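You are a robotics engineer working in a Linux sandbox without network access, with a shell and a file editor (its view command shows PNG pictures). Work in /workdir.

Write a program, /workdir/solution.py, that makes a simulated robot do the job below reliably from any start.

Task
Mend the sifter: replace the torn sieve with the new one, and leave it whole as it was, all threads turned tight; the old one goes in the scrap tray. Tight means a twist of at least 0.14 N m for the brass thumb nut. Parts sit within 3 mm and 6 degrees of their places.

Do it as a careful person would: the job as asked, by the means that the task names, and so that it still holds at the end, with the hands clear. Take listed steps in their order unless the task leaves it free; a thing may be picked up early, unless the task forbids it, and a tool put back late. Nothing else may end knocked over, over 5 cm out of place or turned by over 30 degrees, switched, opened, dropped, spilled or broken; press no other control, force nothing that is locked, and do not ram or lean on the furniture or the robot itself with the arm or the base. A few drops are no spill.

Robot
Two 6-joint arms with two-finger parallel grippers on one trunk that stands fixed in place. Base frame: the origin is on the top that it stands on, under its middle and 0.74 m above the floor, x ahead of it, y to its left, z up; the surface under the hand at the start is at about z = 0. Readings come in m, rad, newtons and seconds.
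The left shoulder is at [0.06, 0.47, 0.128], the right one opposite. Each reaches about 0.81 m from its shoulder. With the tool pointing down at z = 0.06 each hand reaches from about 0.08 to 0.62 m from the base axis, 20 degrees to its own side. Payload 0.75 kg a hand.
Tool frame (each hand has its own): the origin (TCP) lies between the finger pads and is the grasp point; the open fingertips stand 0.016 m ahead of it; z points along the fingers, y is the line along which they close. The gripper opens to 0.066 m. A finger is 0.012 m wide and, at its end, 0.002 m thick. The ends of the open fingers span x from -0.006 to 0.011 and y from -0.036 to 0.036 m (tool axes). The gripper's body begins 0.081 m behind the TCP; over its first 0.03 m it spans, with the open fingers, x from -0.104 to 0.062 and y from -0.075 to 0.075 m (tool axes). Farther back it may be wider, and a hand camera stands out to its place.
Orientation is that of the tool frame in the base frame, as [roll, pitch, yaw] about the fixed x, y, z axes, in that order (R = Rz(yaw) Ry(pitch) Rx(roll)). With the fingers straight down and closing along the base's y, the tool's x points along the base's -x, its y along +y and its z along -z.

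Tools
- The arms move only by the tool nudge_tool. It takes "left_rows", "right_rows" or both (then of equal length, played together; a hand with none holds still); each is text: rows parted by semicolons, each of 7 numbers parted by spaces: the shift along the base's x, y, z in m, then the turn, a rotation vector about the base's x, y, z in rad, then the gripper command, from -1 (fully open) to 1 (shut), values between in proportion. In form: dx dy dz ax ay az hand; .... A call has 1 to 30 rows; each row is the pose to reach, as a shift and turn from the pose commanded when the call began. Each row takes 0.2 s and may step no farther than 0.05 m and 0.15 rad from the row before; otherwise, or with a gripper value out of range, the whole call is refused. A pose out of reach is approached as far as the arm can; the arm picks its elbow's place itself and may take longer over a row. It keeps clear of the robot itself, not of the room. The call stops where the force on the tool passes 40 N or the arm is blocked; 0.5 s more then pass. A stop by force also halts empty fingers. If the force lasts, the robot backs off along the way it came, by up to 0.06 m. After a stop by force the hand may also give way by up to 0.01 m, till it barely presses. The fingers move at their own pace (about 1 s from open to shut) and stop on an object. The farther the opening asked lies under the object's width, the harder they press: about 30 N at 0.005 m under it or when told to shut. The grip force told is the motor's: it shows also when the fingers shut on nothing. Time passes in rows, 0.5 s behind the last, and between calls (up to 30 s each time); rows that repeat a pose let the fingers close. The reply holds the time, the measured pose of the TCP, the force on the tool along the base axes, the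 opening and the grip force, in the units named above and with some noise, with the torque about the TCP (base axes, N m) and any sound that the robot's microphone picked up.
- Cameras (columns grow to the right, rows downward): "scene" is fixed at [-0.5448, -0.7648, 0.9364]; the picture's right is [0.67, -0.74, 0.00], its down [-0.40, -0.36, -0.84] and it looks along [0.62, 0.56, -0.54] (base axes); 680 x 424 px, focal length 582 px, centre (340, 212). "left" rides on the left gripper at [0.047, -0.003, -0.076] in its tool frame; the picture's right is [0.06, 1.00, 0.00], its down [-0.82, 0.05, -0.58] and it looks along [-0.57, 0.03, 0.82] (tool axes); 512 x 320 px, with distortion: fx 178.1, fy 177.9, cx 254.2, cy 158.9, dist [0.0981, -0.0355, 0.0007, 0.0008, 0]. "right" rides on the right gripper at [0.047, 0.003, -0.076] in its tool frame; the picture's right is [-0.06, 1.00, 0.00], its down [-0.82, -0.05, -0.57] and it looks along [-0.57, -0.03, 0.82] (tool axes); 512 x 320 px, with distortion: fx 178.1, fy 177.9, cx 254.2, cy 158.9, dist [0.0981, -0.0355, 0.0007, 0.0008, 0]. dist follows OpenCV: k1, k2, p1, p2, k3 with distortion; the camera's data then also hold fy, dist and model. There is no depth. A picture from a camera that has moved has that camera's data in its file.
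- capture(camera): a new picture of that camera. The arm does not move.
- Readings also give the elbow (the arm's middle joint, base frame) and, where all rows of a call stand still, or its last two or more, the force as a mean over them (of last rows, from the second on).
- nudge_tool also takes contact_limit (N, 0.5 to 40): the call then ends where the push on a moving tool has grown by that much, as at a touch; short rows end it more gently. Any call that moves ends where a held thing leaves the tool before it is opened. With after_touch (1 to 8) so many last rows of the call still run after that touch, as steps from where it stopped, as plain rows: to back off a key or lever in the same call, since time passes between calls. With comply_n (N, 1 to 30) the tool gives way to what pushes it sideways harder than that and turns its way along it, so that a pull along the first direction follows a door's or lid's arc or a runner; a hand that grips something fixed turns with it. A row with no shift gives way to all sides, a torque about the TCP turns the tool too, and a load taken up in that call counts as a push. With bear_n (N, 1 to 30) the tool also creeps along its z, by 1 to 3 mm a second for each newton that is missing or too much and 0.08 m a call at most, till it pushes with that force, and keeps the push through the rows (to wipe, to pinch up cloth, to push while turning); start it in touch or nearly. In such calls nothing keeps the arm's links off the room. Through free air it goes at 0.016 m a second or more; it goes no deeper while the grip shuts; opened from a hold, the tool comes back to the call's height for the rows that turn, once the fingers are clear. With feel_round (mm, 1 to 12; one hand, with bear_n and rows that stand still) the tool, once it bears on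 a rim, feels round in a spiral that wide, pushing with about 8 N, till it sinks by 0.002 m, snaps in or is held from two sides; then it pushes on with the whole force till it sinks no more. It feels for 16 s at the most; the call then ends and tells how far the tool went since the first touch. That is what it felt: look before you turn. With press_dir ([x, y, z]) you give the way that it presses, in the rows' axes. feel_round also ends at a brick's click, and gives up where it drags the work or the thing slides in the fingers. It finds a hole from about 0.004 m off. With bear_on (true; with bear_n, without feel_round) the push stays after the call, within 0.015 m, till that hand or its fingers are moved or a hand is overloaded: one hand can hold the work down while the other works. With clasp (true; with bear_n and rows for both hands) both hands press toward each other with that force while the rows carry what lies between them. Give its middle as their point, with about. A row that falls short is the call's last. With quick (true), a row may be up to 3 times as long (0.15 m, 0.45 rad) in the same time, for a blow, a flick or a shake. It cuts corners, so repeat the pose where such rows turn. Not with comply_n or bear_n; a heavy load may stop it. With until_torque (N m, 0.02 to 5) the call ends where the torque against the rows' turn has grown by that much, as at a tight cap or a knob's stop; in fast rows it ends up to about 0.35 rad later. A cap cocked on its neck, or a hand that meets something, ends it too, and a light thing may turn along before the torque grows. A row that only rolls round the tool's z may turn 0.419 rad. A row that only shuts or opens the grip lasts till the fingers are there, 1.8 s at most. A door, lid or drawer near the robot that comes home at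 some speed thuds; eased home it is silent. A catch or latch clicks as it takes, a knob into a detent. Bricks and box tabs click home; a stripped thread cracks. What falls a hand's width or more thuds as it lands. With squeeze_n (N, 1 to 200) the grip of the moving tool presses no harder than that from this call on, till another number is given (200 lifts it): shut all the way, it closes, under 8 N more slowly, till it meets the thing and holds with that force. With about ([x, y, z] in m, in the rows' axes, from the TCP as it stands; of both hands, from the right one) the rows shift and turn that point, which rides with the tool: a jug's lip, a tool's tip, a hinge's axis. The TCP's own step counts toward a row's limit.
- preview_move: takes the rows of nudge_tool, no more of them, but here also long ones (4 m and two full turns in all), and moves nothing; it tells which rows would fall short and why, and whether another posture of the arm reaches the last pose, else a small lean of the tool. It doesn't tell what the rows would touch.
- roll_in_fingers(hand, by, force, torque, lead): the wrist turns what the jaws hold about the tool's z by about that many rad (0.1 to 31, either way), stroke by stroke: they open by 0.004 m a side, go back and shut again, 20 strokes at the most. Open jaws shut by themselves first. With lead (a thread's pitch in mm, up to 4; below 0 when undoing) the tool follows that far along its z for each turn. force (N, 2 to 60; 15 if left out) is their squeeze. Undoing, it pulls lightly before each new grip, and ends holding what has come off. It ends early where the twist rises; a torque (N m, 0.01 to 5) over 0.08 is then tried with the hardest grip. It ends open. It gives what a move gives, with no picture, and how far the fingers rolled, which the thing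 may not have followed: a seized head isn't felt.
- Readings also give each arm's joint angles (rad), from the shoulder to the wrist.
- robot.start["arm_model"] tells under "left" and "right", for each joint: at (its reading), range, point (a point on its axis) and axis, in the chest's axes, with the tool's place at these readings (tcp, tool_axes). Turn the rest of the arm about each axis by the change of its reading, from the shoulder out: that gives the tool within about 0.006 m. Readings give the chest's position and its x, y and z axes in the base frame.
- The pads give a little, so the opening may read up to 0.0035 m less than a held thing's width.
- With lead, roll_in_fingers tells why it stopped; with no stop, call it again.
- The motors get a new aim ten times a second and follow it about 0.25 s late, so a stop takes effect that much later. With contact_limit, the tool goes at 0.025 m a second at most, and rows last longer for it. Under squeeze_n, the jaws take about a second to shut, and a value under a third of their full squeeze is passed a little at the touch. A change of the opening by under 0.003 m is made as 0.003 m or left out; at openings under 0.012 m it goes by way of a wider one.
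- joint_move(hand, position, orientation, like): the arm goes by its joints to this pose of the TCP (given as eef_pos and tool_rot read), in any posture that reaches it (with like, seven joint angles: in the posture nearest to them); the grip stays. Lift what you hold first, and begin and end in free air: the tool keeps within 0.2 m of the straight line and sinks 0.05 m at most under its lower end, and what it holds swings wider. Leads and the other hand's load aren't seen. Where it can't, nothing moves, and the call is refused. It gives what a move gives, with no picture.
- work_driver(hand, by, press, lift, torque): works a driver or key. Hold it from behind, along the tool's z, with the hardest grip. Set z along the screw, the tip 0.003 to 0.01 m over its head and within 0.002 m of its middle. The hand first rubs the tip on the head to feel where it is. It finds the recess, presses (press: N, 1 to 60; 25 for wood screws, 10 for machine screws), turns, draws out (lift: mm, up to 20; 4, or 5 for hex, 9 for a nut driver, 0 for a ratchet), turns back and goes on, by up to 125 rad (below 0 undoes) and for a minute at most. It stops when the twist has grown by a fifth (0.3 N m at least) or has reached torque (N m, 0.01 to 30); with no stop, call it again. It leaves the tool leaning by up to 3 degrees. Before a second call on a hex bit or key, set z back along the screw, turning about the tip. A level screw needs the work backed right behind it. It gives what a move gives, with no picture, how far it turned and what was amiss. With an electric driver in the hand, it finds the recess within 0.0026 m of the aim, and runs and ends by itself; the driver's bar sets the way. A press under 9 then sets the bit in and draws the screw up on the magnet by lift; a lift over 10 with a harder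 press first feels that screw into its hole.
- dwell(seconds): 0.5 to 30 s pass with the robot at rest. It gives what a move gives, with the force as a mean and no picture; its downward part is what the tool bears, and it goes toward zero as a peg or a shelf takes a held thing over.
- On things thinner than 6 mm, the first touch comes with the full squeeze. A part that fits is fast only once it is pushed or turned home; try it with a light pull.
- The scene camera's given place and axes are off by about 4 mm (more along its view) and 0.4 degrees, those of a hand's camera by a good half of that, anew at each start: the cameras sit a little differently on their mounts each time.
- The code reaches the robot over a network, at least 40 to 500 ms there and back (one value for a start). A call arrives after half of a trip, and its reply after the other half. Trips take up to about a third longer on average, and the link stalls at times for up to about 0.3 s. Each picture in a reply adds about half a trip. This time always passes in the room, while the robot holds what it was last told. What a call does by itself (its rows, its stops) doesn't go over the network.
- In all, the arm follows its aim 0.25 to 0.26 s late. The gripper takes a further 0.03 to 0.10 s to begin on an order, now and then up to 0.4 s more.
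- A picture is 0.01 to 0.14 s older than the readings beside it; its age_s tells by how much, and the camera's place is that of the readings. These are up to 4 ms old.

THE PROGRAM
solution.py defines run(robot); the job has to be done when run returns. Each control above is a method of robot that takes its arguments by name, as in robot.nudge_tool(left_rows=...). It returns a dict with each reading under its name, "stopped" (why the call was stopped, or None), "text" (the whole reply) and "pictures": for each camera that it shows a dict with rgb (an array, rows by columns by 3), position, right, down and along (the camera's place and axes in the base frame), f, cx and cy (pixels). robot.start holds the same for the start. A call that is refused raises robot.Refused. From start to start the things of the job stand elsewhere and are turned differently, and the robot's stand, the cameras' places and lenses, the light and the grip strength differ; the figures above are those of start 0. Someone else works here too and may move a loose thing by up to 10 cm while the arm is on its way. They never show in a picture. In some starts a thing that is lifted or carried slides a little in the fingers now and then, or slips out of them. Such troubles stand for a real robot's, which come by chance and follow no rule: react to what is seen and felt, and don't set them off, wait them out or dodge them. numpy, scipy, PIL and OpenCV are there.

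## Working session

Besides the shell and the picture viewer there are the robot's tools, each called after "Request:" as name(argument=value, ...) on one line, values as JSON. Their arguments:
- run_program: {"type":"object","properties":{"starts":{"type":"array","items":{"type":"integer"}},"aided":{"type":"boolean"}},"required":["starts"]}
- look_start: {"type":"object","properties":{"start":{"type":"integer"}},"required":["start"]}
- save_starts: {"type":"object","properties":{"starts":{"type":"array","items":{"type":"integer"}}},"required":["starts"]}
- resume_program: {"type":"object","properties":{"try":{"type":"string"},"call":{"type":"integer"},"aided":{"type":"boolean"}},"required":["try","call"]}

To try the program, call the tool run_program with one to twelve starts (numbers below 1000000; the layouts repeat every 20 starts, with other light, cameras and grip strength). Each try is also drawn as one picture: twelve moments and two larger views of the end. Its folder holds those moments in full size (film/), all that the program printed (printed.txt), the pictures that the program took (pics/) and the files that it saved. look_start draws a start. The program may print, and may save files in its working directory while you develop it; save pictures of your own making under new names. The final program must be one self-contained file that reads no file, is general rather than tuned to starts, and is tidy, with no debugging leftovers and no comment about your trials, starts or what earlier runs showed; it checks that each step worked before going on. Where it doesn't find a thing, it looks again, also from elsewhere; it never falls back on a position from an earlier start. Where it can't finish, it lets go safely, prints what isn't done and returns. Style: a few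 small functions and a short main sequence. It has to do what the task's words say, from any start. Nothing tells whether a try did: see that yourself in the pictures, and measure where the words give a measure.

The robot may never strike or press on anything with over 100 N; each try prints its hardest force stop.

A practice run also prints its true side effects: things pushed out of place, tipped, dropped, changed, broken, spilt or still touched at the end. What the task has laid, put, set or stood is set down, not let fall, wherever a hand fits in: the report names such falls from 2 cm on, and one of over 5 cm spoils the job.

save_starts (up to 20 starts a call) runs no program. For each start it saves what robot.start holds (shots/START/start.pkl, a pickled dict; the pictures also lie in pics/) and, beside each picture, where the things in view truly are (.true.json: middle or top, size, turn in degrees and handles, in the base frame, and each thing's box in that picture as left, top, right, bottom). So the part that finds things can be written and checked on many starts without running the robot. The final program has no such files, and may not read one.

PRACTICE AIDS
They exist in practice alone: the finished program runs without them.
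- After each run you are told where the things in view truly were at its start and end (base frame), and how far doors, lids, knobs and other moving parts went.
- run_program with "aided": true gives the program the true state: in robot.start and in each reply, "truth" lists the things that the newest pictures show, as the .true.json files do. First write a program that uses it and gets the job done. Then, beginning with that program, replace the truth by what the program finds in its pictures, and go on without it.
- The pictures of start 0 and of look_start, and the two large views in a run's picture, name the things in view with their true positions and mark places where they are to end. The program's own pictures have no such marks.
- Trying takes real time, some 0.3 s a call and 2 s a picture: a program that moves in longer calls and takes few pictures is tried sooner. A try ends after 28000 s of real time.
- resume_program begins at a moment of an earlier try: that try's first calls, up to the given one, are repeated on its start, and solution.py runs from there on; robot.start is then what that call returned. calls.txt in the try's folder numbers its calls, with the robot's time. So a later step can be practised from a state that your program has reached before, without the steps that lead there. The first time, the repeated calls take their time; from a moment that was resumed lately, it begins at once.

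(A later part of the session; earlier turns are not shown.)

Request:
run_program(starts=[100,101,102,103,104,105,106,107,108,109,110,111])

```text
start 100: the program ran to its end; ended at 604 s after 443 calls; force stops 0; side effects: none; picture: runs/031_start100/film.png
truly, at the start (base frame, m): new sieve middle [0.241, 0.305, 0.02], turned 139.0 degrees; yellow sweeper middle [0.315, 0.092, 0.104], turned -90.0 degrees; brass thumb nut middle [0.315, 0.09, 0.132], turned -90.0 degrees; torn sieve middle [0.315, 0.09, 0.084], turned -90.0 degrees; scrap tray top [0.32, -0.13, 0.004], turned -90.0 degrees; sifter stand middle [0.315, 0.09, 0.068], turned -90.0 degrees; filling nozzle middle [0.261, 0.454, 0.025], turned -65.0 degrees; leaflet middle [0.533, 0.085, 0.133], turned -90.0 degrees; black push cap middle [0.375, 0.465, 0.011], turned -90.0 degrees; white piston middle [0.375, 0.55, 0.059], turned -90.0 degrees; pump barrel middle [0.255, 0.55, 0.043], turned -90.0 degrees; gift box left inner wall middle [0.195, -0.761, 0.001], turned to 0.0 degrees (shut 90.0, open 0.0)
truly, at the end (base frame, m): new sieve middle [0.315, 0.091, 0.084], turned 138.0 degrees; yellow sweeper middle [0.315, 0.091, 0.104], turned -91.0 degrees; brass thumb nut middle [0.315, 0.09, 0.132], turned 9.0 degrees; torn sieve middle [0.323, -0.132, 0.024], turned -88.0 degrees; scrap tray top [0.32, -0.13, 0.004], turned -90.0 degrees; filling nozzle middle [0.261, 0.454, 0.025], turned -65.0 degrees; scrap tray middle [0.32, -0.13, 0.015], turned -90.0 degrees; sifter stand middle [0.315, 0.09, 0.068], turned -90.0 degrees; pump barrel middle [0.255, 0.55, 0.043], turned -90.0 degrees; black push cap middle [0.375, 0.465, 0.011], turned -90.0 degrees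; white piston middle [0.375, 0.55, 0.059], turned -90.0 degrees
truly, parts that move: gift box left inner wall turns from 90 (shut) to 0 (open) degrees: 0 at the start, 0 to 0 on the way, 0 at the end

start 101: the program ran to its end; ended at 683 s after 469 calls; force stops 0; side effects: none; picture: runs/031_start101/film.png
truly, at the start (base frame, m): new sieve middle [0.295, 0.126, 0.02], turned -94.0 degrees; yellow sweeper middle [0.265, -0.058, 0.104], turned -90.0 degrees; brass thumb nut middle [0.265, -0.06, 0.132], turned -90.0 degrees; torn sieve middle [0.265, -0.06, 0.084], turned -90.0 degrees; scrap tray top [0.27, -0.28, 0.004], turned -90.0 degrees; white piston middle [0.325, 0.4, 0.059], turned -90.0 degrees; leaflet middle [0.554, 0.59, 0.133], turned -90.0 degrees; scrap tray middle [0.27, -0.28, 0.015], turned -90.0 degrees; sifter stand middle [0.265, -0.06, 0.068], turned -90.0 degrees; filler base middle [0.295, 0.59, 0.035], turned -90.0 degrees; black push cap middle [0.325, 0.315, 0.011], turned -90.0 degrees; filling nozzle middle [0.211, 0.304, 0.025], turned -65.0 degrees; leaflet middle [0.529, 0.029, 0.133], turned -76.0 degrees; cream hopper middle [0.315, 0.8, 0.06], turned -90.0 degrees
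truly, at the end (base frame, m): new sieve middle [0.265, -0.06, 0.084], turned -95.0 degrees; yellow sweeper middle [0.265, -0.058, 0.104], turned -87.0 degrees; brass thumb nut middle [0.265, -0.06, 0.132], turned 25.0 degrees; torn sieve middle [0.272, -0.275, 0.024], turned -89.0 degrees; scrap tray top [0.27, -0.28, 0.004], turned -90.0 degrees; filling nozzle middle [0.211, 0.304, 0.025], turned -65.0 degrees; scrap tray middle [0.27, -0.28, 0.015], turned -90.0 degrees; white piston middle [0.325, 0.4, 0.059], turned -90.0 degrees; black push cap middle [0.325, 0.315, 0.011], turned -90.0 degrees; sifter stand middle [0.265, -0.06, 0.068], turned -90.0 degrees

start 102: the program ran to its end; ended at 834 s after 440 calls; force stops 0; side effects: none; picture: runs/031_start102/film.png
truly, at the start (base frame, m): new sieve middle [0.265, 0.253, 0.02], turned 15.0 degrees; yellow sweeper middle [0.315, 0.042, 0.104], turned -90.0 degrees; brass thumb nut middle [0.315, 0.04, 0.132], turned -90.0 degrees; torn sieve middle [0.315, 0.04, 0.084], turned -90.0 degrees; scrap tray top [0.32, -0.18, 0.004], turned -90.0 degrees; sifter stand middle [0.315, 0.04, 0.068], turned -90.0 degrees; scrap tray middle [0.32, -0.18, 0.015], turned -90.0 degrees; filling nozzle middle [0.261, 0.404, 0.025], turned -65.0 degrees; black push cap middle [0.375, 0.415, 0.011], turned -90.0 degrees; leaflet middle [0.608, -0.05, 0.133], turned -90.0 degrees; pump barrel middle [0.255, 0.5, 0.043], turned -90.0 degrees; white piston middle [0.375, 0.5, 0.059], turned -90.0 degrees
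truly, at the end (base frame, m): new sieve middle [0.315, 0.039, 0.084], turned 23.0 degrees; yellow sweeper middle [0.315, 0.042, 0.104], turned -90.0 degrees; brass thumb nut middle [0.315, 0.04, 0.132], turned 67.0 degrees; torn sieve middle [0.327, -0.182, 0.024], turned -93.0 degrees; scrap tray top [0.32, -0.18, 0.004], turned -90.0 degrees; filling nozzle middle [0.261, 0.404, 0.025], turned -65.0 degrees; scrap tray middle [0.32, -0.18, 0.015], turned -90.0 degrees; pump barrel middle [0.255, 0.5, 0.043], turned -90.0 degrees; black push cap middle [0.375, 0.415, 0.011], turned -90.0 degrees; white piston middle [0.375, 0.5, 0.059], turned -90.0 degrees; sifter stand middle [0.315, 0.04, 0.068], turned -90.0 degrees

start 103: the program ran to its end; ended at 1377 s after 882 calls; force stops 0; side effects: none; picture: runs/031_start103/film.png
truly, at the start (base frame, m): new sieve middle [0.408, 0.204, 0.02], turned -111.0 degrees; yellow sweeper middle [0.315, -0.008, 0.104], turned -90.0 degrees; brass thumb nut middle [0.315, -0.01, 0.132], turned -90.0 degrees; torn sieve middle [0.315, -0.01, 0.084], turned -90.0 degrees; scrap tray top [0.32, -0.23, 0.004], turned -90.0 degrees; sifter stand middle [0.315, -0.01, 0.068], turned -90.0 degrees; scrap tray middle [0.32, -0.23, 0.015], turned -90.0 degrees; leaflet middle [0.595, -0.142, 0.133], turned -96.0 degrees; filling nozzle middle [0.261, 0.354, 0.025], turned -65.0 degrees; black push cap middle [0.375, 0.365, 0.011], turned -90.0 degrees; pump barrel middle [0.255, 0.45, 0.043], turned -90.0 degrees; white piston middle [0.375, 0.45, 0.059], turned -90.0 degrees
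truly, at the end (base frame, m): new sieve middle [0.316, -0.01, 0.084], turned -112.0 degrees; yellow sweeper middle [0.315, -0.008, 0.104], turned -91.0 degrees; brass thumb nut middle [0.315, -0.01, 0.132], turned 48.0 degrees; torn sieve middle [0.323, -0.233, 0.024], turned -91.0 degrees; scrap tray top [0.32, -0.23, 0.004], turned -90.0 degrees; filling nozzle middle [0.261, 0.354, 0.025], turned -65.0 degrees; pump barrel middle [0.255, 0.45, 0.043], turned -90.0 degrees; scrap tray middle [0.32, -0.23, 0.015], turned -90.0 degrees; black push cap middle [0.375, 0.365, 0.011], turned -90.0 degrees; white piston middle [0.375, 0.45, 0.059], turned -90.0 degrees; sifter stand middle [0.315, -0.01, 0.068], turned -90.0 degrees

start 104: the program ran to its end; ended at 724 s after 451 calls; force stops 0; side effects: none; picture: runs/031_start104/film.png
truly, at the start (base frame, m): new sieve middle [0.208, 0.228, 0.02], turned 10.0 degrees; yellow sweeper middle [0.315, 0.042, 0.104], turned -90.0 degrees; brass thumb nut middle [0.315, 0.04, 0.132], turned -90.0 degrees; torn sieve middle [0.315, 0.04, 0.084], turned -90.0 degrees; scrap tray top [0.32, -0.18, 0.004], turned -90.0 degrees; scrap tray middle [0.32, -0.18, 0.015], turned -90.0 degrees; sifter stand middle [0.315, 0.04, 0.068], turned -90.0 degrees; filling nozzle middle [0.261, 0.404, 0.025], turned -65.0 degrees; leaflet middle [0.568, 0.025, 0.133], turned -85.0 degrees; black push cap middle [0.375, 0.415, 0.011], turned -90.0 degrees; pump barrel middle [0.255, 0.5, 0.043], turned -90.0 degrees; white piston middle [0.375, 0.5, 0.059], turned -90.0 degrees
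truly, at the end (base frame, m): new sieve middle [0.315, 0.04, 0.084], turned 23.0 degrees; yellow sweeper middle [0.315, 0.042, 0.104], turned -89.0 degrees; brass thumb nut middle [0.315, 0.04, 0.132], turned 15.0 degrees; torn sieve middle [0.322, -0.177, 0.024], turned -90.0 degrees; scrap tray top [0.32, -0.18, 0.004], turned -90.0 degrees; filling nozzle middle [0.261, 0.404, 0.025], turned -65.0 degrees; pump barrel middle [0.255, 0.5, 0.043], turned -90.0 degrees; scrap tray middle [0.32, -0.18, 0.015], turned -90.0 degrees; black push cap middle [0.375, 0.415, 0.011], turned -90.0 degrees; white piston middle [0.375, 0.5, 0.059], turned -90.0 degrees; sifter stand middle [0.315, 0.04, 0.068], turned -90.0 degrees

start 105: the program ran to its end; ended at 821 s after 523 calls; force stops 0; side effects: none; picture: runs/031_start105/film.png
truly, at the start (base frame, m): new sieve middle [0.289, 0.226, 0.02], turned 2.0 degrees; yellow sweeper middle [0.315, -0.008, 0.104], turned -90.0 degrees; brass thumb nut middle [0.315, -0.01, 0.132], turned -90.0 degrees; torn sieve middle [0.315, -0.01, 0.084], turned -90.0 degrees; scrap tray top [0.32, -0.23, 0.004], turned -90.0 degrees; sifter stand middle [0.315, -0.01, 0.068], turned -90.0 degrees; scrap tray middle [0.32, -0.23, 0.015], turned -90.0 degrees; filling nozzle middle [0.261, 0.354, 0.025], turned -65.0 degrees; black push cap middle [0.375, 0.365, 0.011], turned -90.0 degrees; leaflet middle [0.613, 0.047, 0.133], turned -87.0 degrees; pump barrel middle [0.255, 0.45, 0.043], turned -90.0 degrees; white piston middle [0.375, 0.45, 0.059], turned -90.0 degrees
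truly, at the end (base frame, m): new sieve middle [0.316, -0.01, 0.084], turned 18.0 degrees; yellow sweeper middle [0.315, -0.008, 0.104], turned -90.0 degrees; brass thumb nut middle [0.315, -0.01, 0.132], turned 8.0 degrees; torn sieve middle [0.322, -0.229, 0.024], turned -92.0 degrees; scrap tray top [0.318, -0.231, 0.004], turned -90.0 degrees; filling nozzle middle [0.261, 0.354, 0.025], turned -65.0 degrees; pump barrel middle [0.255, 0.45, 0.043], turned -90.0 degrees; scrap tray middle [0.318, -0.231, 0.015], turned -90.0 degrees; black push cap middle [0.375, 0.365, 0.011], turned -90.0 degrees; white piston middle [0.375, 0.45, 0.059], turned -90.0 degrees; sifter stand middle [0.315, -0.01, 0.068], turned -90.0 degrees; valve holder middle [0.23, 0.64, 0.009], turned -90.0 degrees

start 106: the program ran to its end; ended at 679 s after 466 calls; force stops 0; side effects: none; picture: runs/031_start106/film.png
truly, at the start (base frame, m): new sieve middle [0.238, 0.199, 0.02], turned 140.0 degrees; yellow sweeper middle [0.265, -0.008, 0.104], turned -90.0 degrees; brass thumb nut middle [0.265, -0.01, 0.132], turned -90.0 degrees; torn sieve middle [0.265, -0.01, 0.084], turned -90.0 degrees; scrap tray top [0.27, -0.23, 0.004], turned -90.0 degrees; sifter stand middle [0.265, -0.01, 0.068], turned -90.0 degrees; scrap tray middle [0.27, -0.23, 0.015], turned -90.0 degrees; leaflet middle [0.547, -0.085, 0.133], turned -81.0 degrees; filling nozzle middle [0.211, 0.354, 0.025], turned -65.0 degrees; black push cap middle [0.325, 0.365, 0.011], turned -90.0 degrees; pump barrel middle [0.205, 0.45, 0.043], turned -90.0 degrees; white piston middle [0.325, 0.45, 0.059], turned -90.0 degrees
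truly, at the end (base frame, m): new sieve middle [0.265, -0.01, 0.084], turned 140.0 degrees; yellow sweeper middle [0.265, -0.008, 0.104], turned -89.0 degrees; brass thumb nut middle [0.265, -0.01, 0.132], turned 27.0 degrees; torn sieve middle [0.272, -0.227, 0.024], turned -89.0 degrees; scrap tray top [0.27, -0.23, 0.004], turned -90.0 degrees; scrap tray middle [0.27, -0.23, 0.015], turned -90.0 degrees; white piston middle [0.325, 0.45, 0.059], turned -90.0 degrees; sifter stand middle [0.265, -0.01, 0.068], turned -90.0 degrees; filler base middle [0.295, 0.64, 0.035], turned -90.0 degrees

start 107: the program ran to its end; ended at 649 s after 451 calls; force stops 0; side effects: none; picture: runs/031_start107/film.png
truly, at the start (base frame, m): new sieve middle [0.29, 0.154, 0.02], turned 47.0 degrees; yellow sweeper middle [0.315, -0.058, 0.104], turned -90.0 degrees; brass thumb nut middle [0.315, -0.06, 0.132], turned -90.0 degrees; torn sieve middle [0.315, -0.06, 0.084], turned -90.0 degrees; scrap tray top [0.32, -0.28, 0.004], turned -90.0 degrees; scrap tray middle [0.32, -0.28, 0.015], turned -90.0 degrees; sifter stand middle [0.315, -0.06, 0.068], turned -90.0 degrees; leaflet middle [0.557, 0.008, 0.133], turned -85.0 degrees; filling nozzle middle [0.261, 0.304, 0.025], turned -65.0 degrees; black push cap middle [0.375, 0.315, 0.011], turned -90.0 degrees; pump barrel middle [0.255, 0.4, 0.043], turned -90.0 degrees; white piston middle [0.375, 0.4, 0.059], turned -90.0 degrees
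truly, at the end (base frame, m): new sieve middle [0.316, -0.06, 0.084], turned 57.0 degrees; yellow sweeper middle [0.315, -0.059, 0.104], turned -92.0 degrees; brass thumb nut middle [0.315, -0.06, 0.132], turned 8.0 degrees; torn sieve middle [0.319, -0.278, 0.024], turned -90.0 degrees; scrap tray top [0.32, -0.28, 0.004], turned -90.0 degrees; filling nozzle middle [0.261, 0.304, 0.025], turned -65.0 degrees; pump barrel middle [0.255, 0.4, 0.043], turned -90.0 degrees; scrap tray middle [0.32, -0.28, 0.015], turned -90.0 degrees; white piston middle [0.375, 0.4, 0.059], turned -90.0 degrees; black push cap middle [0.375, 0.315, 0.011], turned -90.0 degrees; sifter stand middle [0.315, -0.06, 0.068], turned -90.0 degrees; valve holder middle [0.23, 0.59, 0.009], turned -90.0 degrees

start 108: the program ran to its end; ended at 673 s after 441 calls; force stops 0; side effects: none; picture: runs/031_start108/film.png
truly, at the start (base frame, m): new sieve middle [0.264, 0.26, 0.02], turned 126.0 degrees; yellow sweeper middle [0.265, 0.042, 0.104], turned -90.0 degrees; brass thumb nut middle [0.265, 0.04, 0.132], turned -90.0 degrees; torn sieve middle [0.265, 0.04, 0.084], turned -90.0 degrees; scrap tray top [0.27, -0.18, 0.004], turned -90.0 degrees; sifter stand middle [0.265, 0.04, 0.068], turned -90.0 degrees; scrap tray middle [0.27, -0.18, 0.015], turned -90.0 degrees; leaflet middle [0.522, -0.1, 0.133], turned -82.0 degrees; filling nozzle middle [0.211, 0.404, 0.025], turned -65.0 degrees; black push cap middle [0.325, 0.415, 0.011], turned -90.0 degrees; white piston middle [0.325, 0.5, 0.059], turned -90.0 degrees; pump barrel middle [0.205, 0.5, 0.043], turned -90.0 degrees
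truly, at the end (base frame, m): new sieve middle [0.265, 0.04, 0.084], turned 127.0 degrees; yellow sweeper middle [0.265, 0.042, 0.104], turned -90.0 degrees; brass thumb nut middle [0.265, 0.04, 0.132], turned 23.0 degrees; torn sieve middle [0.272, -0.179, 0.024], turned -93.0 degrees; scrap tray top [0.27, -0.18, 0.004], turned -90.0 degrees; filling nozzle middle [0.211, 0.404, 0.025], turned -65.0 degrees; scrap tray middle [0.27, -0.18, 0.015], turned -90.0 degrees; pump barrel middle [0.205, 0.5, 0.043], turned -90.0 degrees; black push cap middle [0.325, 0.415, 0.011], turned -90.0 degrees; white piston middle [0.325, 0.5, 0.059], turned -90.0 degrees; sifter stand middle [0.265, 0.04, 0.068], turned -90.0 degrees; leaflet middle [0.522, -0.1, 0.133], turned -82.0 degrees

start 109: the program ran to its end; ended at 650 s after 466 calls; force stops 0; side effects: none; picture: runs/031_start109/film.png
truly, at the start (base frame, m): new sieve middle [0.229, 0.209, 0.02], turned 139.0 degrees; yellow sweeper middle [0.265, -0.008, 0.104], turned -90.0 degrees; brass thumb nut middle [0.265, -0.01, 0.132], turned -90.0 degrees; torn sieve middle [0.265, -0.01, 0.084], turned -90.0 degrees; scrap tray top [0.27, -0.23, 0.004], turned -90.0 degrees; sifter stand middle [0.265, -0.01, 0.068], turned -90.0 degrees; leaflet middle [0.486, -0.075, 0.133], turned -91.0 degrees; scrap tray middle [0.27, -0.23, 0.015], turned -90.0 degrees; filling nozzle middle [0.211, 0.354, 0.025], turned -65.0 degrees; black push cap middle [0.325, 0.365, 0.011], turned -90.0 degrees; pump barrel middle [0.205, 0.45, 0.043], turned -90.0 degrees; white piston middle [0.325, 0.45, 0.059], turned -90.0 degrees
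truly, at the end (base frame, m): new sieve middle [0.266, -0.01, 0.084], turned 141.0 degrees; yellow sweeper middle [0.265, -0.008, 0.104], turned -91.0 degrees; brass thumb nut middle [0.265, -0.01, 0.132], turned 42.0 degrees; torn sieve middle [0.272, -0.23, 0.024], turned -91.0 degrees; scrap tray top [0.27, -0.23, 0.004], turned -90.0 degrees; filling nozzle middle [0.211, 0.354, 0.025], turned -65.0 degrees; pump barrel middle [0.205, 0.45, 0.043], turned -90.0 degrees; black push cap middle [0.325, 0.365, 0.011], turned -90.0 degrees; scrap tray middle [0.27, -0.23, 0.015], turned -90.0 degrees; white piston middle [0.325, 0.45, 0.059], turned -90.0 degrees; sifter stand middle [0.265, -0.01, 0.068], turned -90.0 degrees; leaflet middle [0.486, -0.075, 0.133], turned -91.0 degrees

start 110: the program ran to its end; ended at 974 s after 494 calls; force stops 0; side effects: none; picture: runs/031_start110/film.png
truly, at the start (base frame, m): new sieve middle [0.286, 0.196, 0.02], turned 112.0 degrees; yellow sweeper middle [0.315, -0.008, 0.104], turned -90.0 degrees; brass thumb nut middle [0.315, -0.01, 0.132], turned -90.0 degrees; torn sieve middle [0.315, -0.01, 0.084], turned -90.0 degrees; scrap tray top [0.32, -0.23, 0.004], turned -90.0 degrees; scrap tray middle [0.32, -0.23, 0.015], turned -90.0 degrees; sifter stand middle [0.315, -0.01, 0.068], turned -90.0 degrees; filling nozzle middle [0.261, 0.354, 0.025], turned -65.0 degrees; leaflet middle [0.609, -0.048, 0.133], turned -96.0 degrees; black push cap middle [0.375, 0.365, 0.011], turned -90.0 degrees; pump barrel middle [0.255, 0.45, 0.043], turned -90.0 degrees; white piston middle [0.375, 0.45, 0.059], turned -90.0 degrees
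truly, at the end (base frame, m): new sieve middle [0.315, -0.01, 0.084], turned 115.0 degrees; yellow sweeper middle [0.315, -0.009, 0.104], turned -91.0 degrees; brass thumb nut middle [0.315, -0.01, 0.132], turned 10.0 degrees; torn sieve middle [0.321, -0.231, 0.024], turned -90.0 degrees; scrap tray top [0.32, -0.23, 0.004], turned -90.0 degrees; filling nozzle middle [0.261, 0.354, 0.025], turned -65.0 degrees; pump barrel middle [0.255, 0.45, 0.043], turned -90.0 degrees; scrap tray middle [0.32, -0.23, 0.015], turned -90.0 degrees; black push cap middle [0.375, 0.365, 0.011], turned -90.0 degrees; white piston middle [0.375, 0.45, 0.059], turned -90.0 degrees; sifter stand middle [0.315, -0.01, 0.068], turned -90.0 degrees

start 111: the program ran to its end; ended at 1121 s after 671 calls; force stops 0; side effects: none; picture: runs/031_start111/film.png
truly, at the start (base frame, m): new sieve middle [0.375, 0.188, 0.02], turned -8.0 degrees; yellow sweeper middle [0.315, -0.008, 0.104], turned -90.0 degrees; brass thumb nut middle [0.315, -0.01, 0.132], turned -90.0 degrees; torn sieve middle [0.315, -0.01, 0.084], turned -90.0 degrees; scrap tray top [0.32, -0.23, 0.004], turned -90.0 degrees; sifter stand middle [0.315, -0.01, 0.068], turned -90.0 degrees; scrap tray middle [0.32, -0.23, 0.015], turned -90.0 degrees; filling nozzle middle [0.261, 0.354, 0.025], turned -65.0 degrees; leaflet middle [0.606, -0.018, 0.133], turned -91.0 degrees; black push cap middle [0.375, 0.365, 0.011], turned -90.0 degrees; pump barrel middle [0.255, 0.45, 0.043], turned -90.0 degrees; white piston middle [0.375, 0.45, 0.059], turned -90.0 degrees
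truly, at the end (base frame, m): new sieve middle [0.316, -0.01, 0.084], turned -11.0 degrees; yellow sweeper middle [0.316, -0.008, 0.104], turned -94.0 degrees; brass thumb nut middle [0.315, -0.01, 0.132], turned 3.0 degrees; torn sieve middle [0.32, -0.228, 0.024], turned -92.0 degrees; scrap tray top [0.32, -0.23, 0.004], turned -90.0 degrees; filling nozzle middle [0.261, 0.354, 0.025], turned -65.0 degrees; pump barrel middle [0.255, 0.45, 0.043], turned -90.0 degrees; scrap tray middle [0.32, -0.23, 0.015], turned -90.0 degrees; black push cap middle [0.375, 0.365, 0.011], turned -90.0 degrees; white piston middle [0.375, 0.45, 0.059], turned -90.0 degrees; sifter stand middle [0.315, -0.01, 0.068], turned -90.0 degrees; valve holder middle [0.23, 0.64, 0.009], turned -90.0 degrees
```

```bash
cd /workdir; cmp solution.py runs/031_start103/solution.py && echo same; ls runs/031_start103; ls runs/031_start103/pics | head -5; for r in runs/031_*; do echo "$r printed: [$(cat $r/printed.txt)]"; done; tail -22 runs/031_start100/calls.txt | cut -c1-260
```

```text
same
calls.txt
film
film.png
pics
printed.txt
solution.py
000_left.json
000_left.png
000_right.json
000_right.png
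000_scene.json
runs/031_start100 printed: []
runs/031_start101 printed: []
runs/031_start102 printed: []
runs/031_start103 printed: []
runs/031_start104 printed: []
runs/031_start105 printed: []
runs/031_start106 printed: []
runs/031_start107 printed: []
runs/031_start108 printed: []
runs/031_start109 printed: []
runs/031_start110 printed: []
runs/031_start111 printed: []
422 574.0 s nudge_tool
423 575.0 s nudge_tool
424 576.5 s nudge_tool
425 579.8 s nudge_tool
426 581.0 s nudge_tool
427 582.5 s nudge_tool
428 582.6 s capture
429 583.7 s nudge_tool
430 584.6 s nudge_tool
431 585.6 s nudge_tool
432 586.5 s nudge_tool
433 587.9 s nudge_tool
434 590.0 s nudge_tool
435 591.1 s nudge_tool
436 592.9 s nudge_tool
437 594.0 s nudge_tool
438 595.4 s nudge_tool
439 596.3 s nudge_tool
440 598.3 s nudge_tool
441 602.0 s nudge_tool
442 603.0 s nudge_tool
443 603.9 s nudge_tool
```

View /workdir/runs/031_start103/film.png

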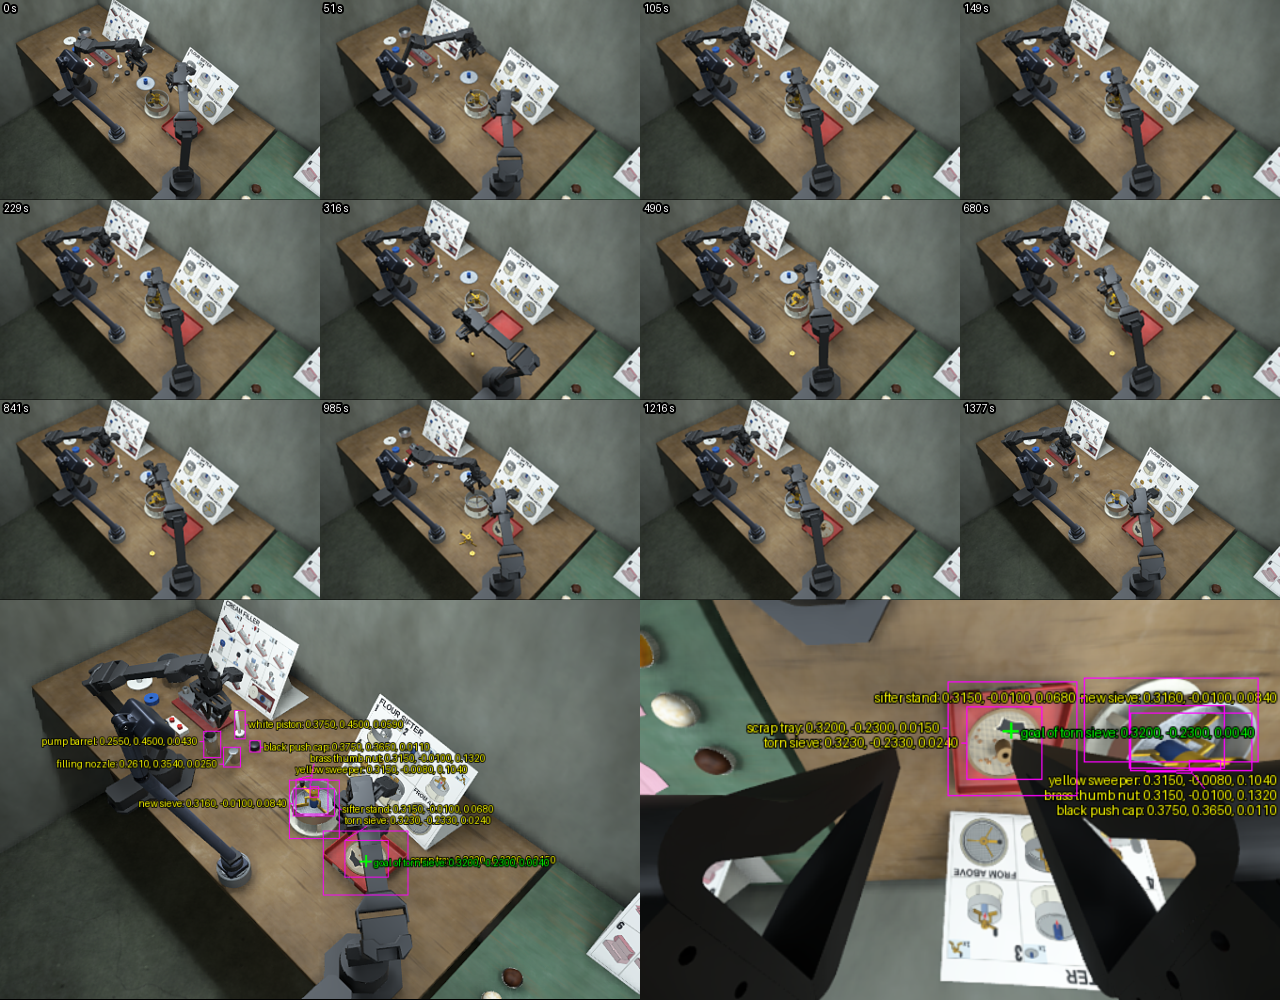

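```bash
cd /workdir && ls runs/031_start103/pics | grep png | wc -l; ls runs/031_start103/pics | sed -n '7,14p' | tr '\n' ' '; cat runs/031_start103/pics/$(ls runs/031_start103/pics | grep json | sed -n 10p) | tr -d ' \n' | cut -c1-500; echo; for r in runs/031_*; do echo "$r $(grep -c capture $r/calls.txt) captures, $(grep -c preview $r/calls.txt) previews"; done
```

```text
244
002_right.json 002_right.png 006_left.json 006_left.png 009_left.json 009_left.png 012_left.json 012_left.png {"position":[0.4085,0.2446,0.1936],"right":[0.9981,0.0589,0.0148],"down":[0.0409,-0.8318,0.5536],"along":[0.045,-0.5519,-0.8327],"f":178.1,"cx":254.2,"cy":158.9,"fy":177.9,"dist":[0.0981,-0.0355,0.0007,0.0008,0],"model":"radial","age_s":0.109}

runs/031_start100 110 captures, 3 previews
runs/031_start101 116 captures, 3 previews
runs/031_start102 110 captures, 2 previews
runs/031_start103 241 captures, 95 previews
runs/031_start104 109 captures, 2 previews
runs/031_start105 123 captures, 2 previews
runs/031_start106 117 captures, 2 previews
runs/031_start107 117 captures, 2 previews
runs/031_start108 109 captures, 2 previews
runs/031_start109 114 captures, 2 previews
runs/031_start110 116 captures, 2 previews
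runs/031_start111 187 captures, 5 previews
```

```bash
cd /workdir && cat > thumbs.py <<'E'
import sys,glob,cv2,numpy as np
def sheet(run,cols=16):
    ims=[]
    for f in sorted(glob.glob(f'/workdir/runs/{run}/pics/*.png')):
        n=f.split('/')[-1]
        if n.startswith('000'): continue
        im=cv2.resize(cv2.imread(f)[20:260,126:386],(100,92),interpolation=cv2.INTER_AREA)
        cv2.putText(im,n[:5],(1,10),0,0.35,(0,255,0),1); ims.append(im)
    ims+= [np.zeros_like(ims[0])]*(-len(ims)%cols)
    return np.vstack([np.hstack(ims[i:i+cols]) for i in range(0,len(ims),cols)])
cv2.imwrite(f'/workdir/tmp/{sys.argv[1]}.png',np.vstack([np.pad(sheet(r),((0,8),(0,0),(0,0)),constant_values=255) for r in sys.argv[2:]]))
E
python3 thumbs.py a 031_start103; python3 thumbs.py b 031_start111; python3 thumbs.py c 031_start105 031_start110
```

```text
(no output)
```

View /workdir/tmp/a.png

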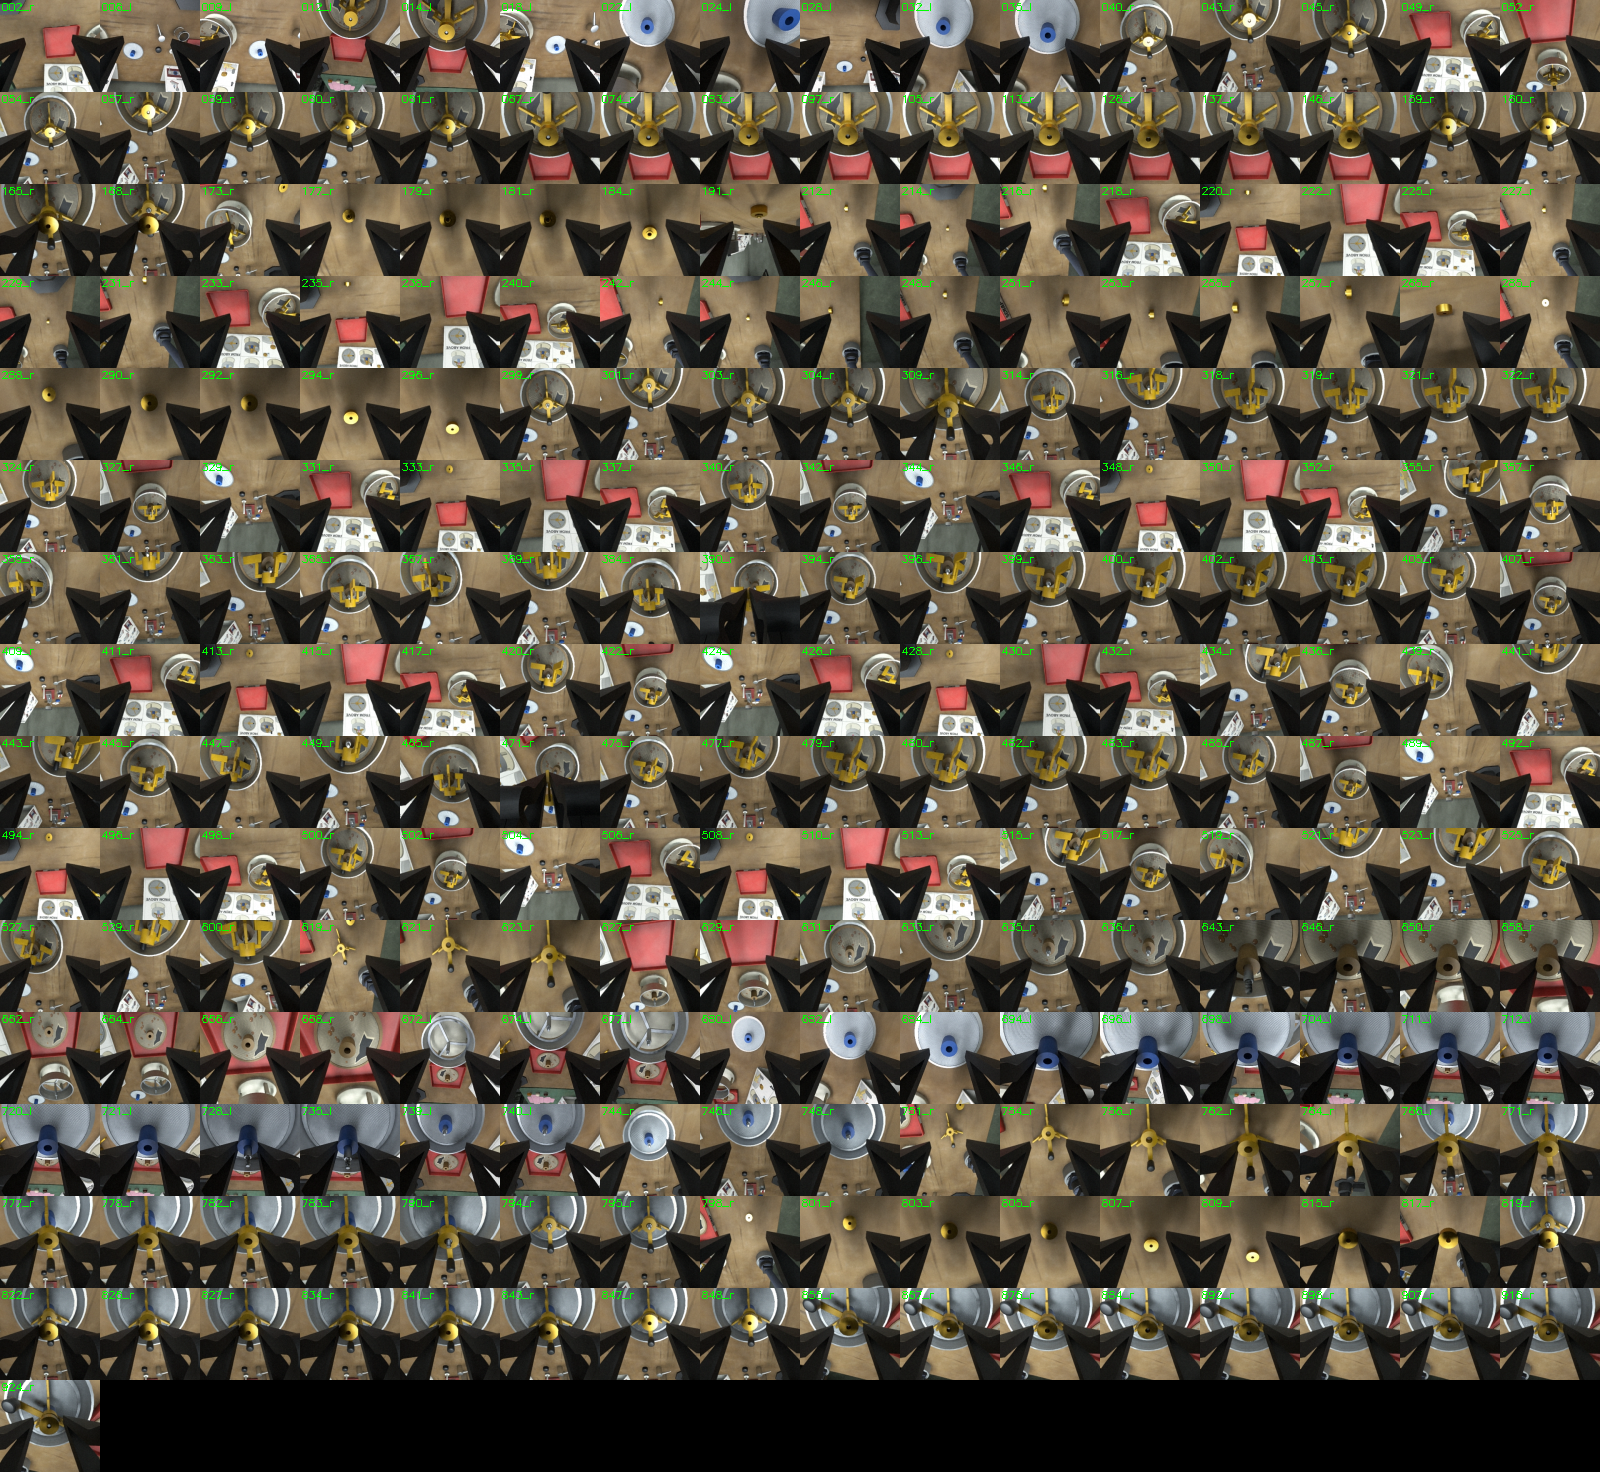

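View /workdir/tmp/b.png

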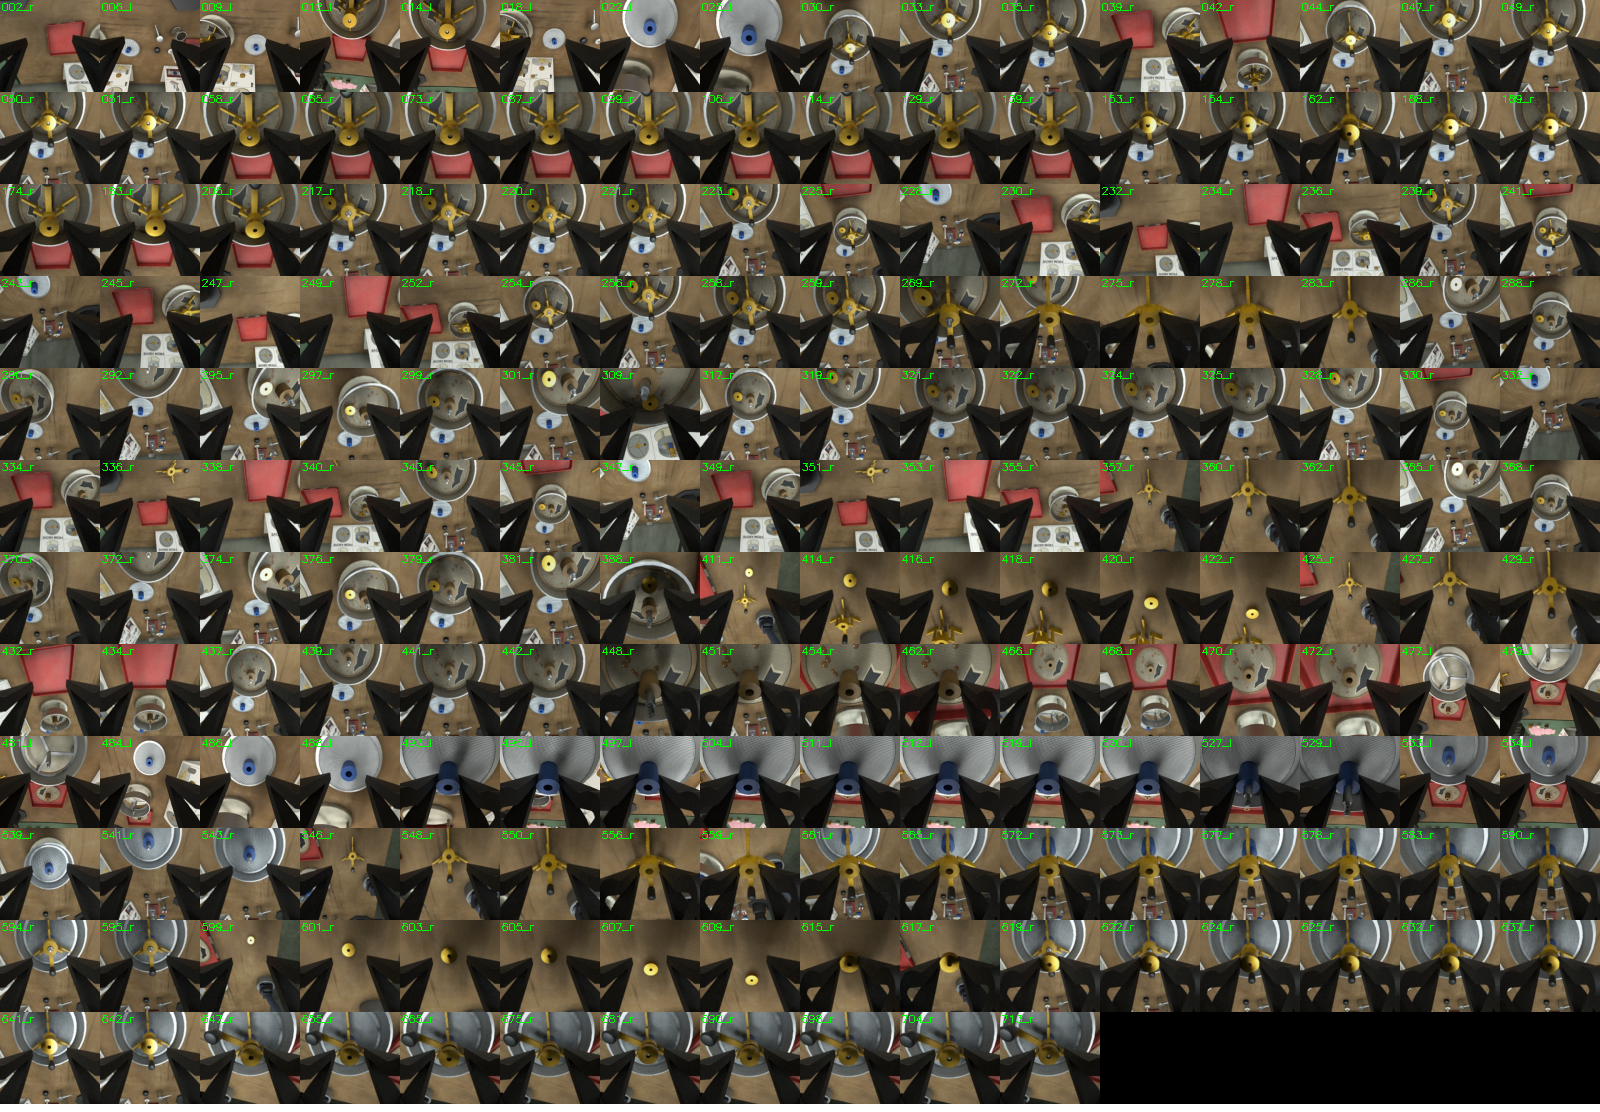

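View /workdir/tmp/c.png

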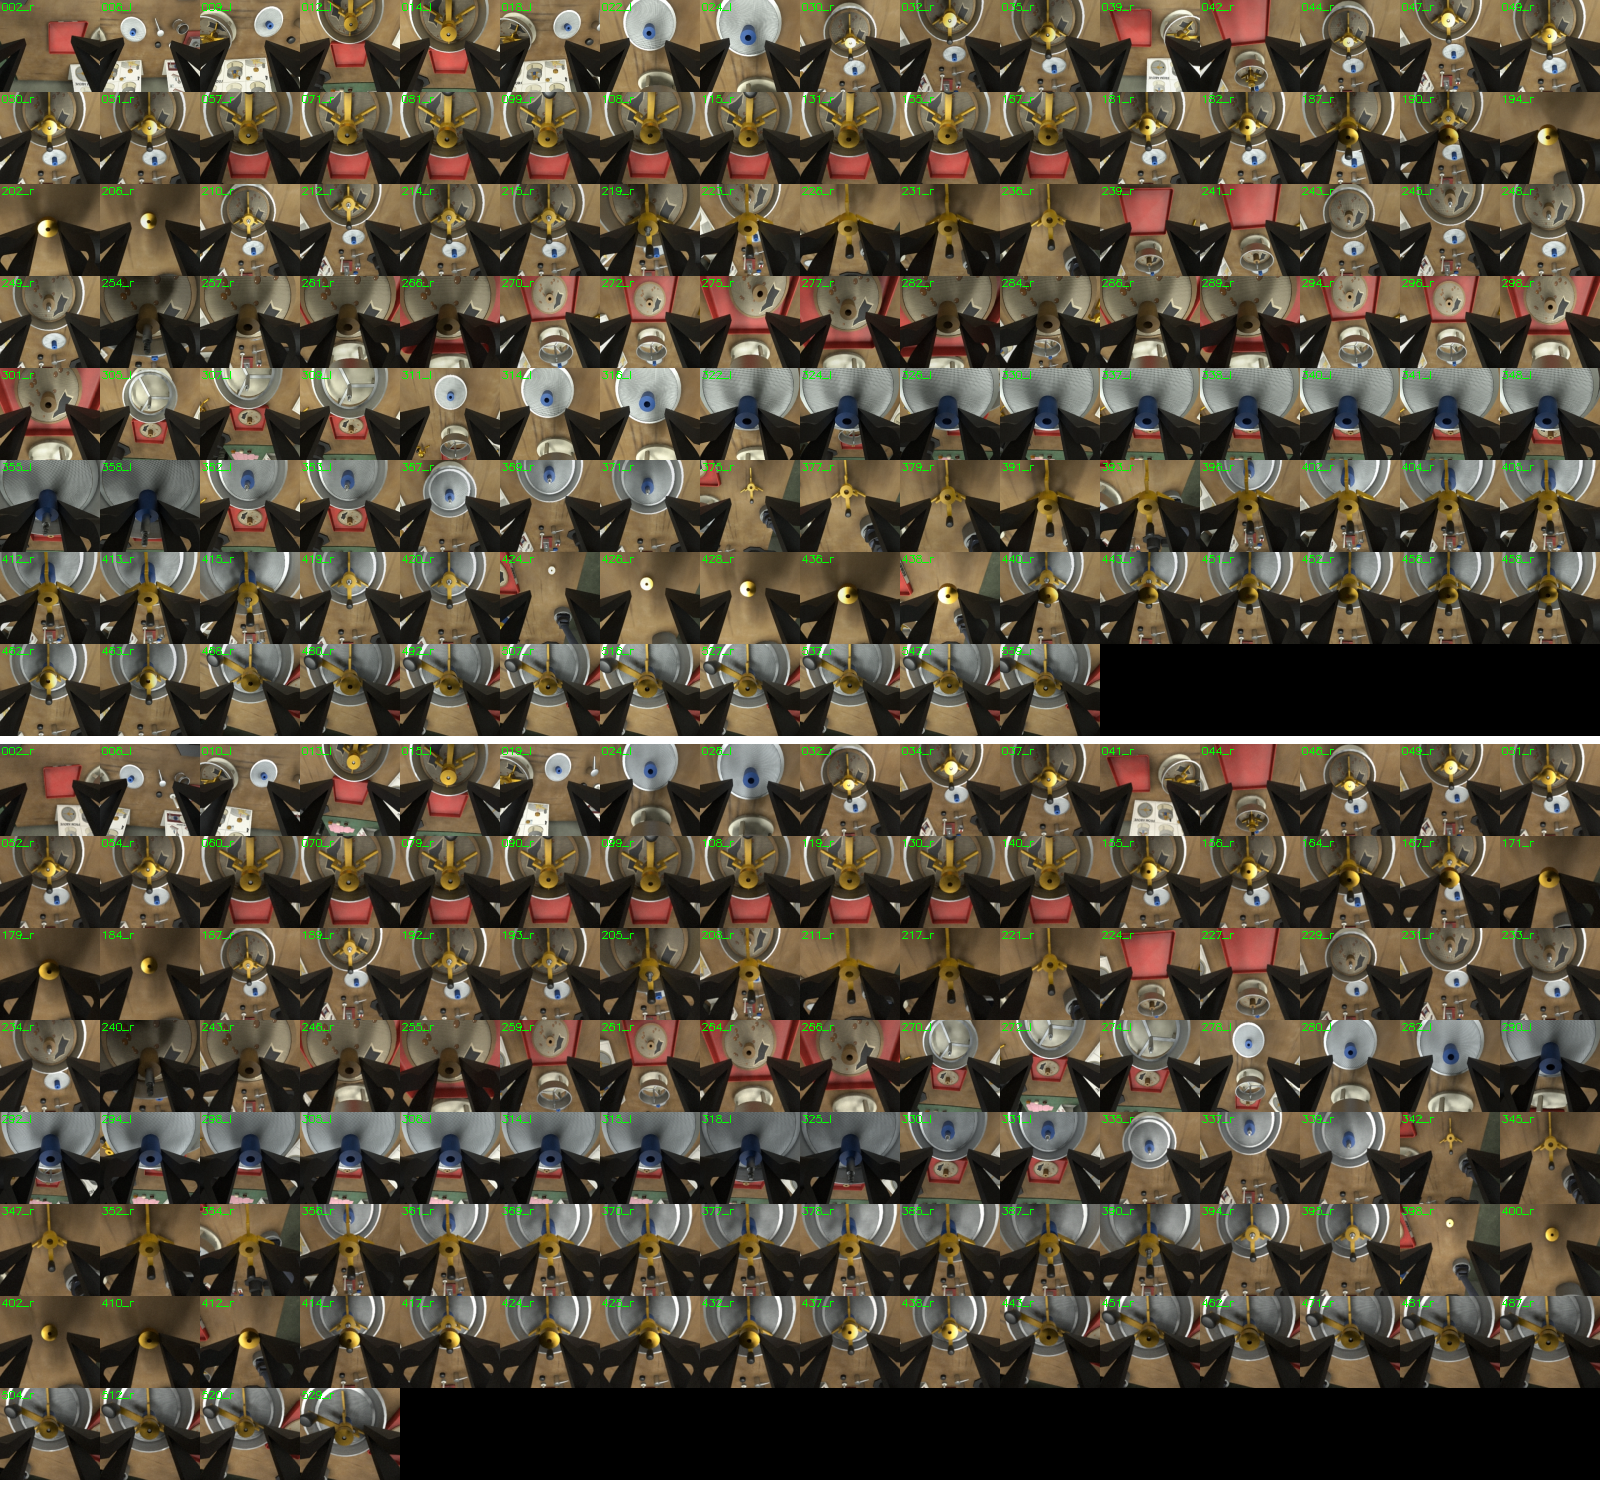

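```bash
cd /workdir && python3 - <<'E'
import cv2,numpy as np
def g(r,n): 
    im=cv2.imread(f'runs/031_start{r}/pics/{n}_right.png'); im=(255*(im/255)**.75).astype(np.uint8); cv2.putText(im,f'{r}:{n}',(2,14),0,0.5,(0,255,0),1); return im
def c(r,n):
    im=cv2.resize(g(r,n)[80:240,170:340],(256,240),interpolation=cv2.INTER_CUBIC); cv2.putText(im,f'{r}:{n}',(2,14),0,0.5,(0,255,0),1); return im
cv2.imwrite('tmp/a.png',np.vstack([np.hstack([g(103,384),g(103,390),g(103,471)]),np.hstack([c(111,n) for n in (139,162,169,174,183,205)])]))
E
sed -n '140,205p' runs/031_start111/calls.txt | awk '{printf "%s:%s%s ", $1,$2,($4=="capture"?"C":"")}'; ls runs/031_start111/film
```

```text
140:250.6C 141:252.7 142:253.9 143:255.6 144:258.0 145:258.3C 146:259.8 147:261.1 148:263.1 149:264.9 150:268.1 151:269.9 152:271.7 153:272.0C 154:273.5 155:274.8 156:276.0 157:277.2 158:278.4 159:279.6 160:280.8 161:282.0 162:283.2 163:284.5 164:285.7 165:286.9 166:288.1 167:289.3 168:291.3 169:292.5 170:294.6 171:296.2 172:297.8 173:298.1C 174:299.6 175:300.8 176:302.9 177:304.1 178:307.5 179:308.9 180:311.1 181:312.5 182:314.1 183:316.3 184:316.6C 185:317.2C 186:318.6 187:318.9C 188:319.5C 189:321.2 190:321.5C 191:323.6 192:323.9C 193:326.7 194:327.0C 195:331.4 196:331.8C 197:334.3 198:334.6C 199:337.5 200:337.8C 201:341.1 202:341.4C 203:345.7 204:346.1C 205:348.1 00_0s.png
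01_49s.png
02_91s.png
03_133s.png
04_188s.png
05_263s.png
06_407s.png
07_566s.png
08_736s.png
09_860s.png
10_1007s.png
11_1121s.png
```

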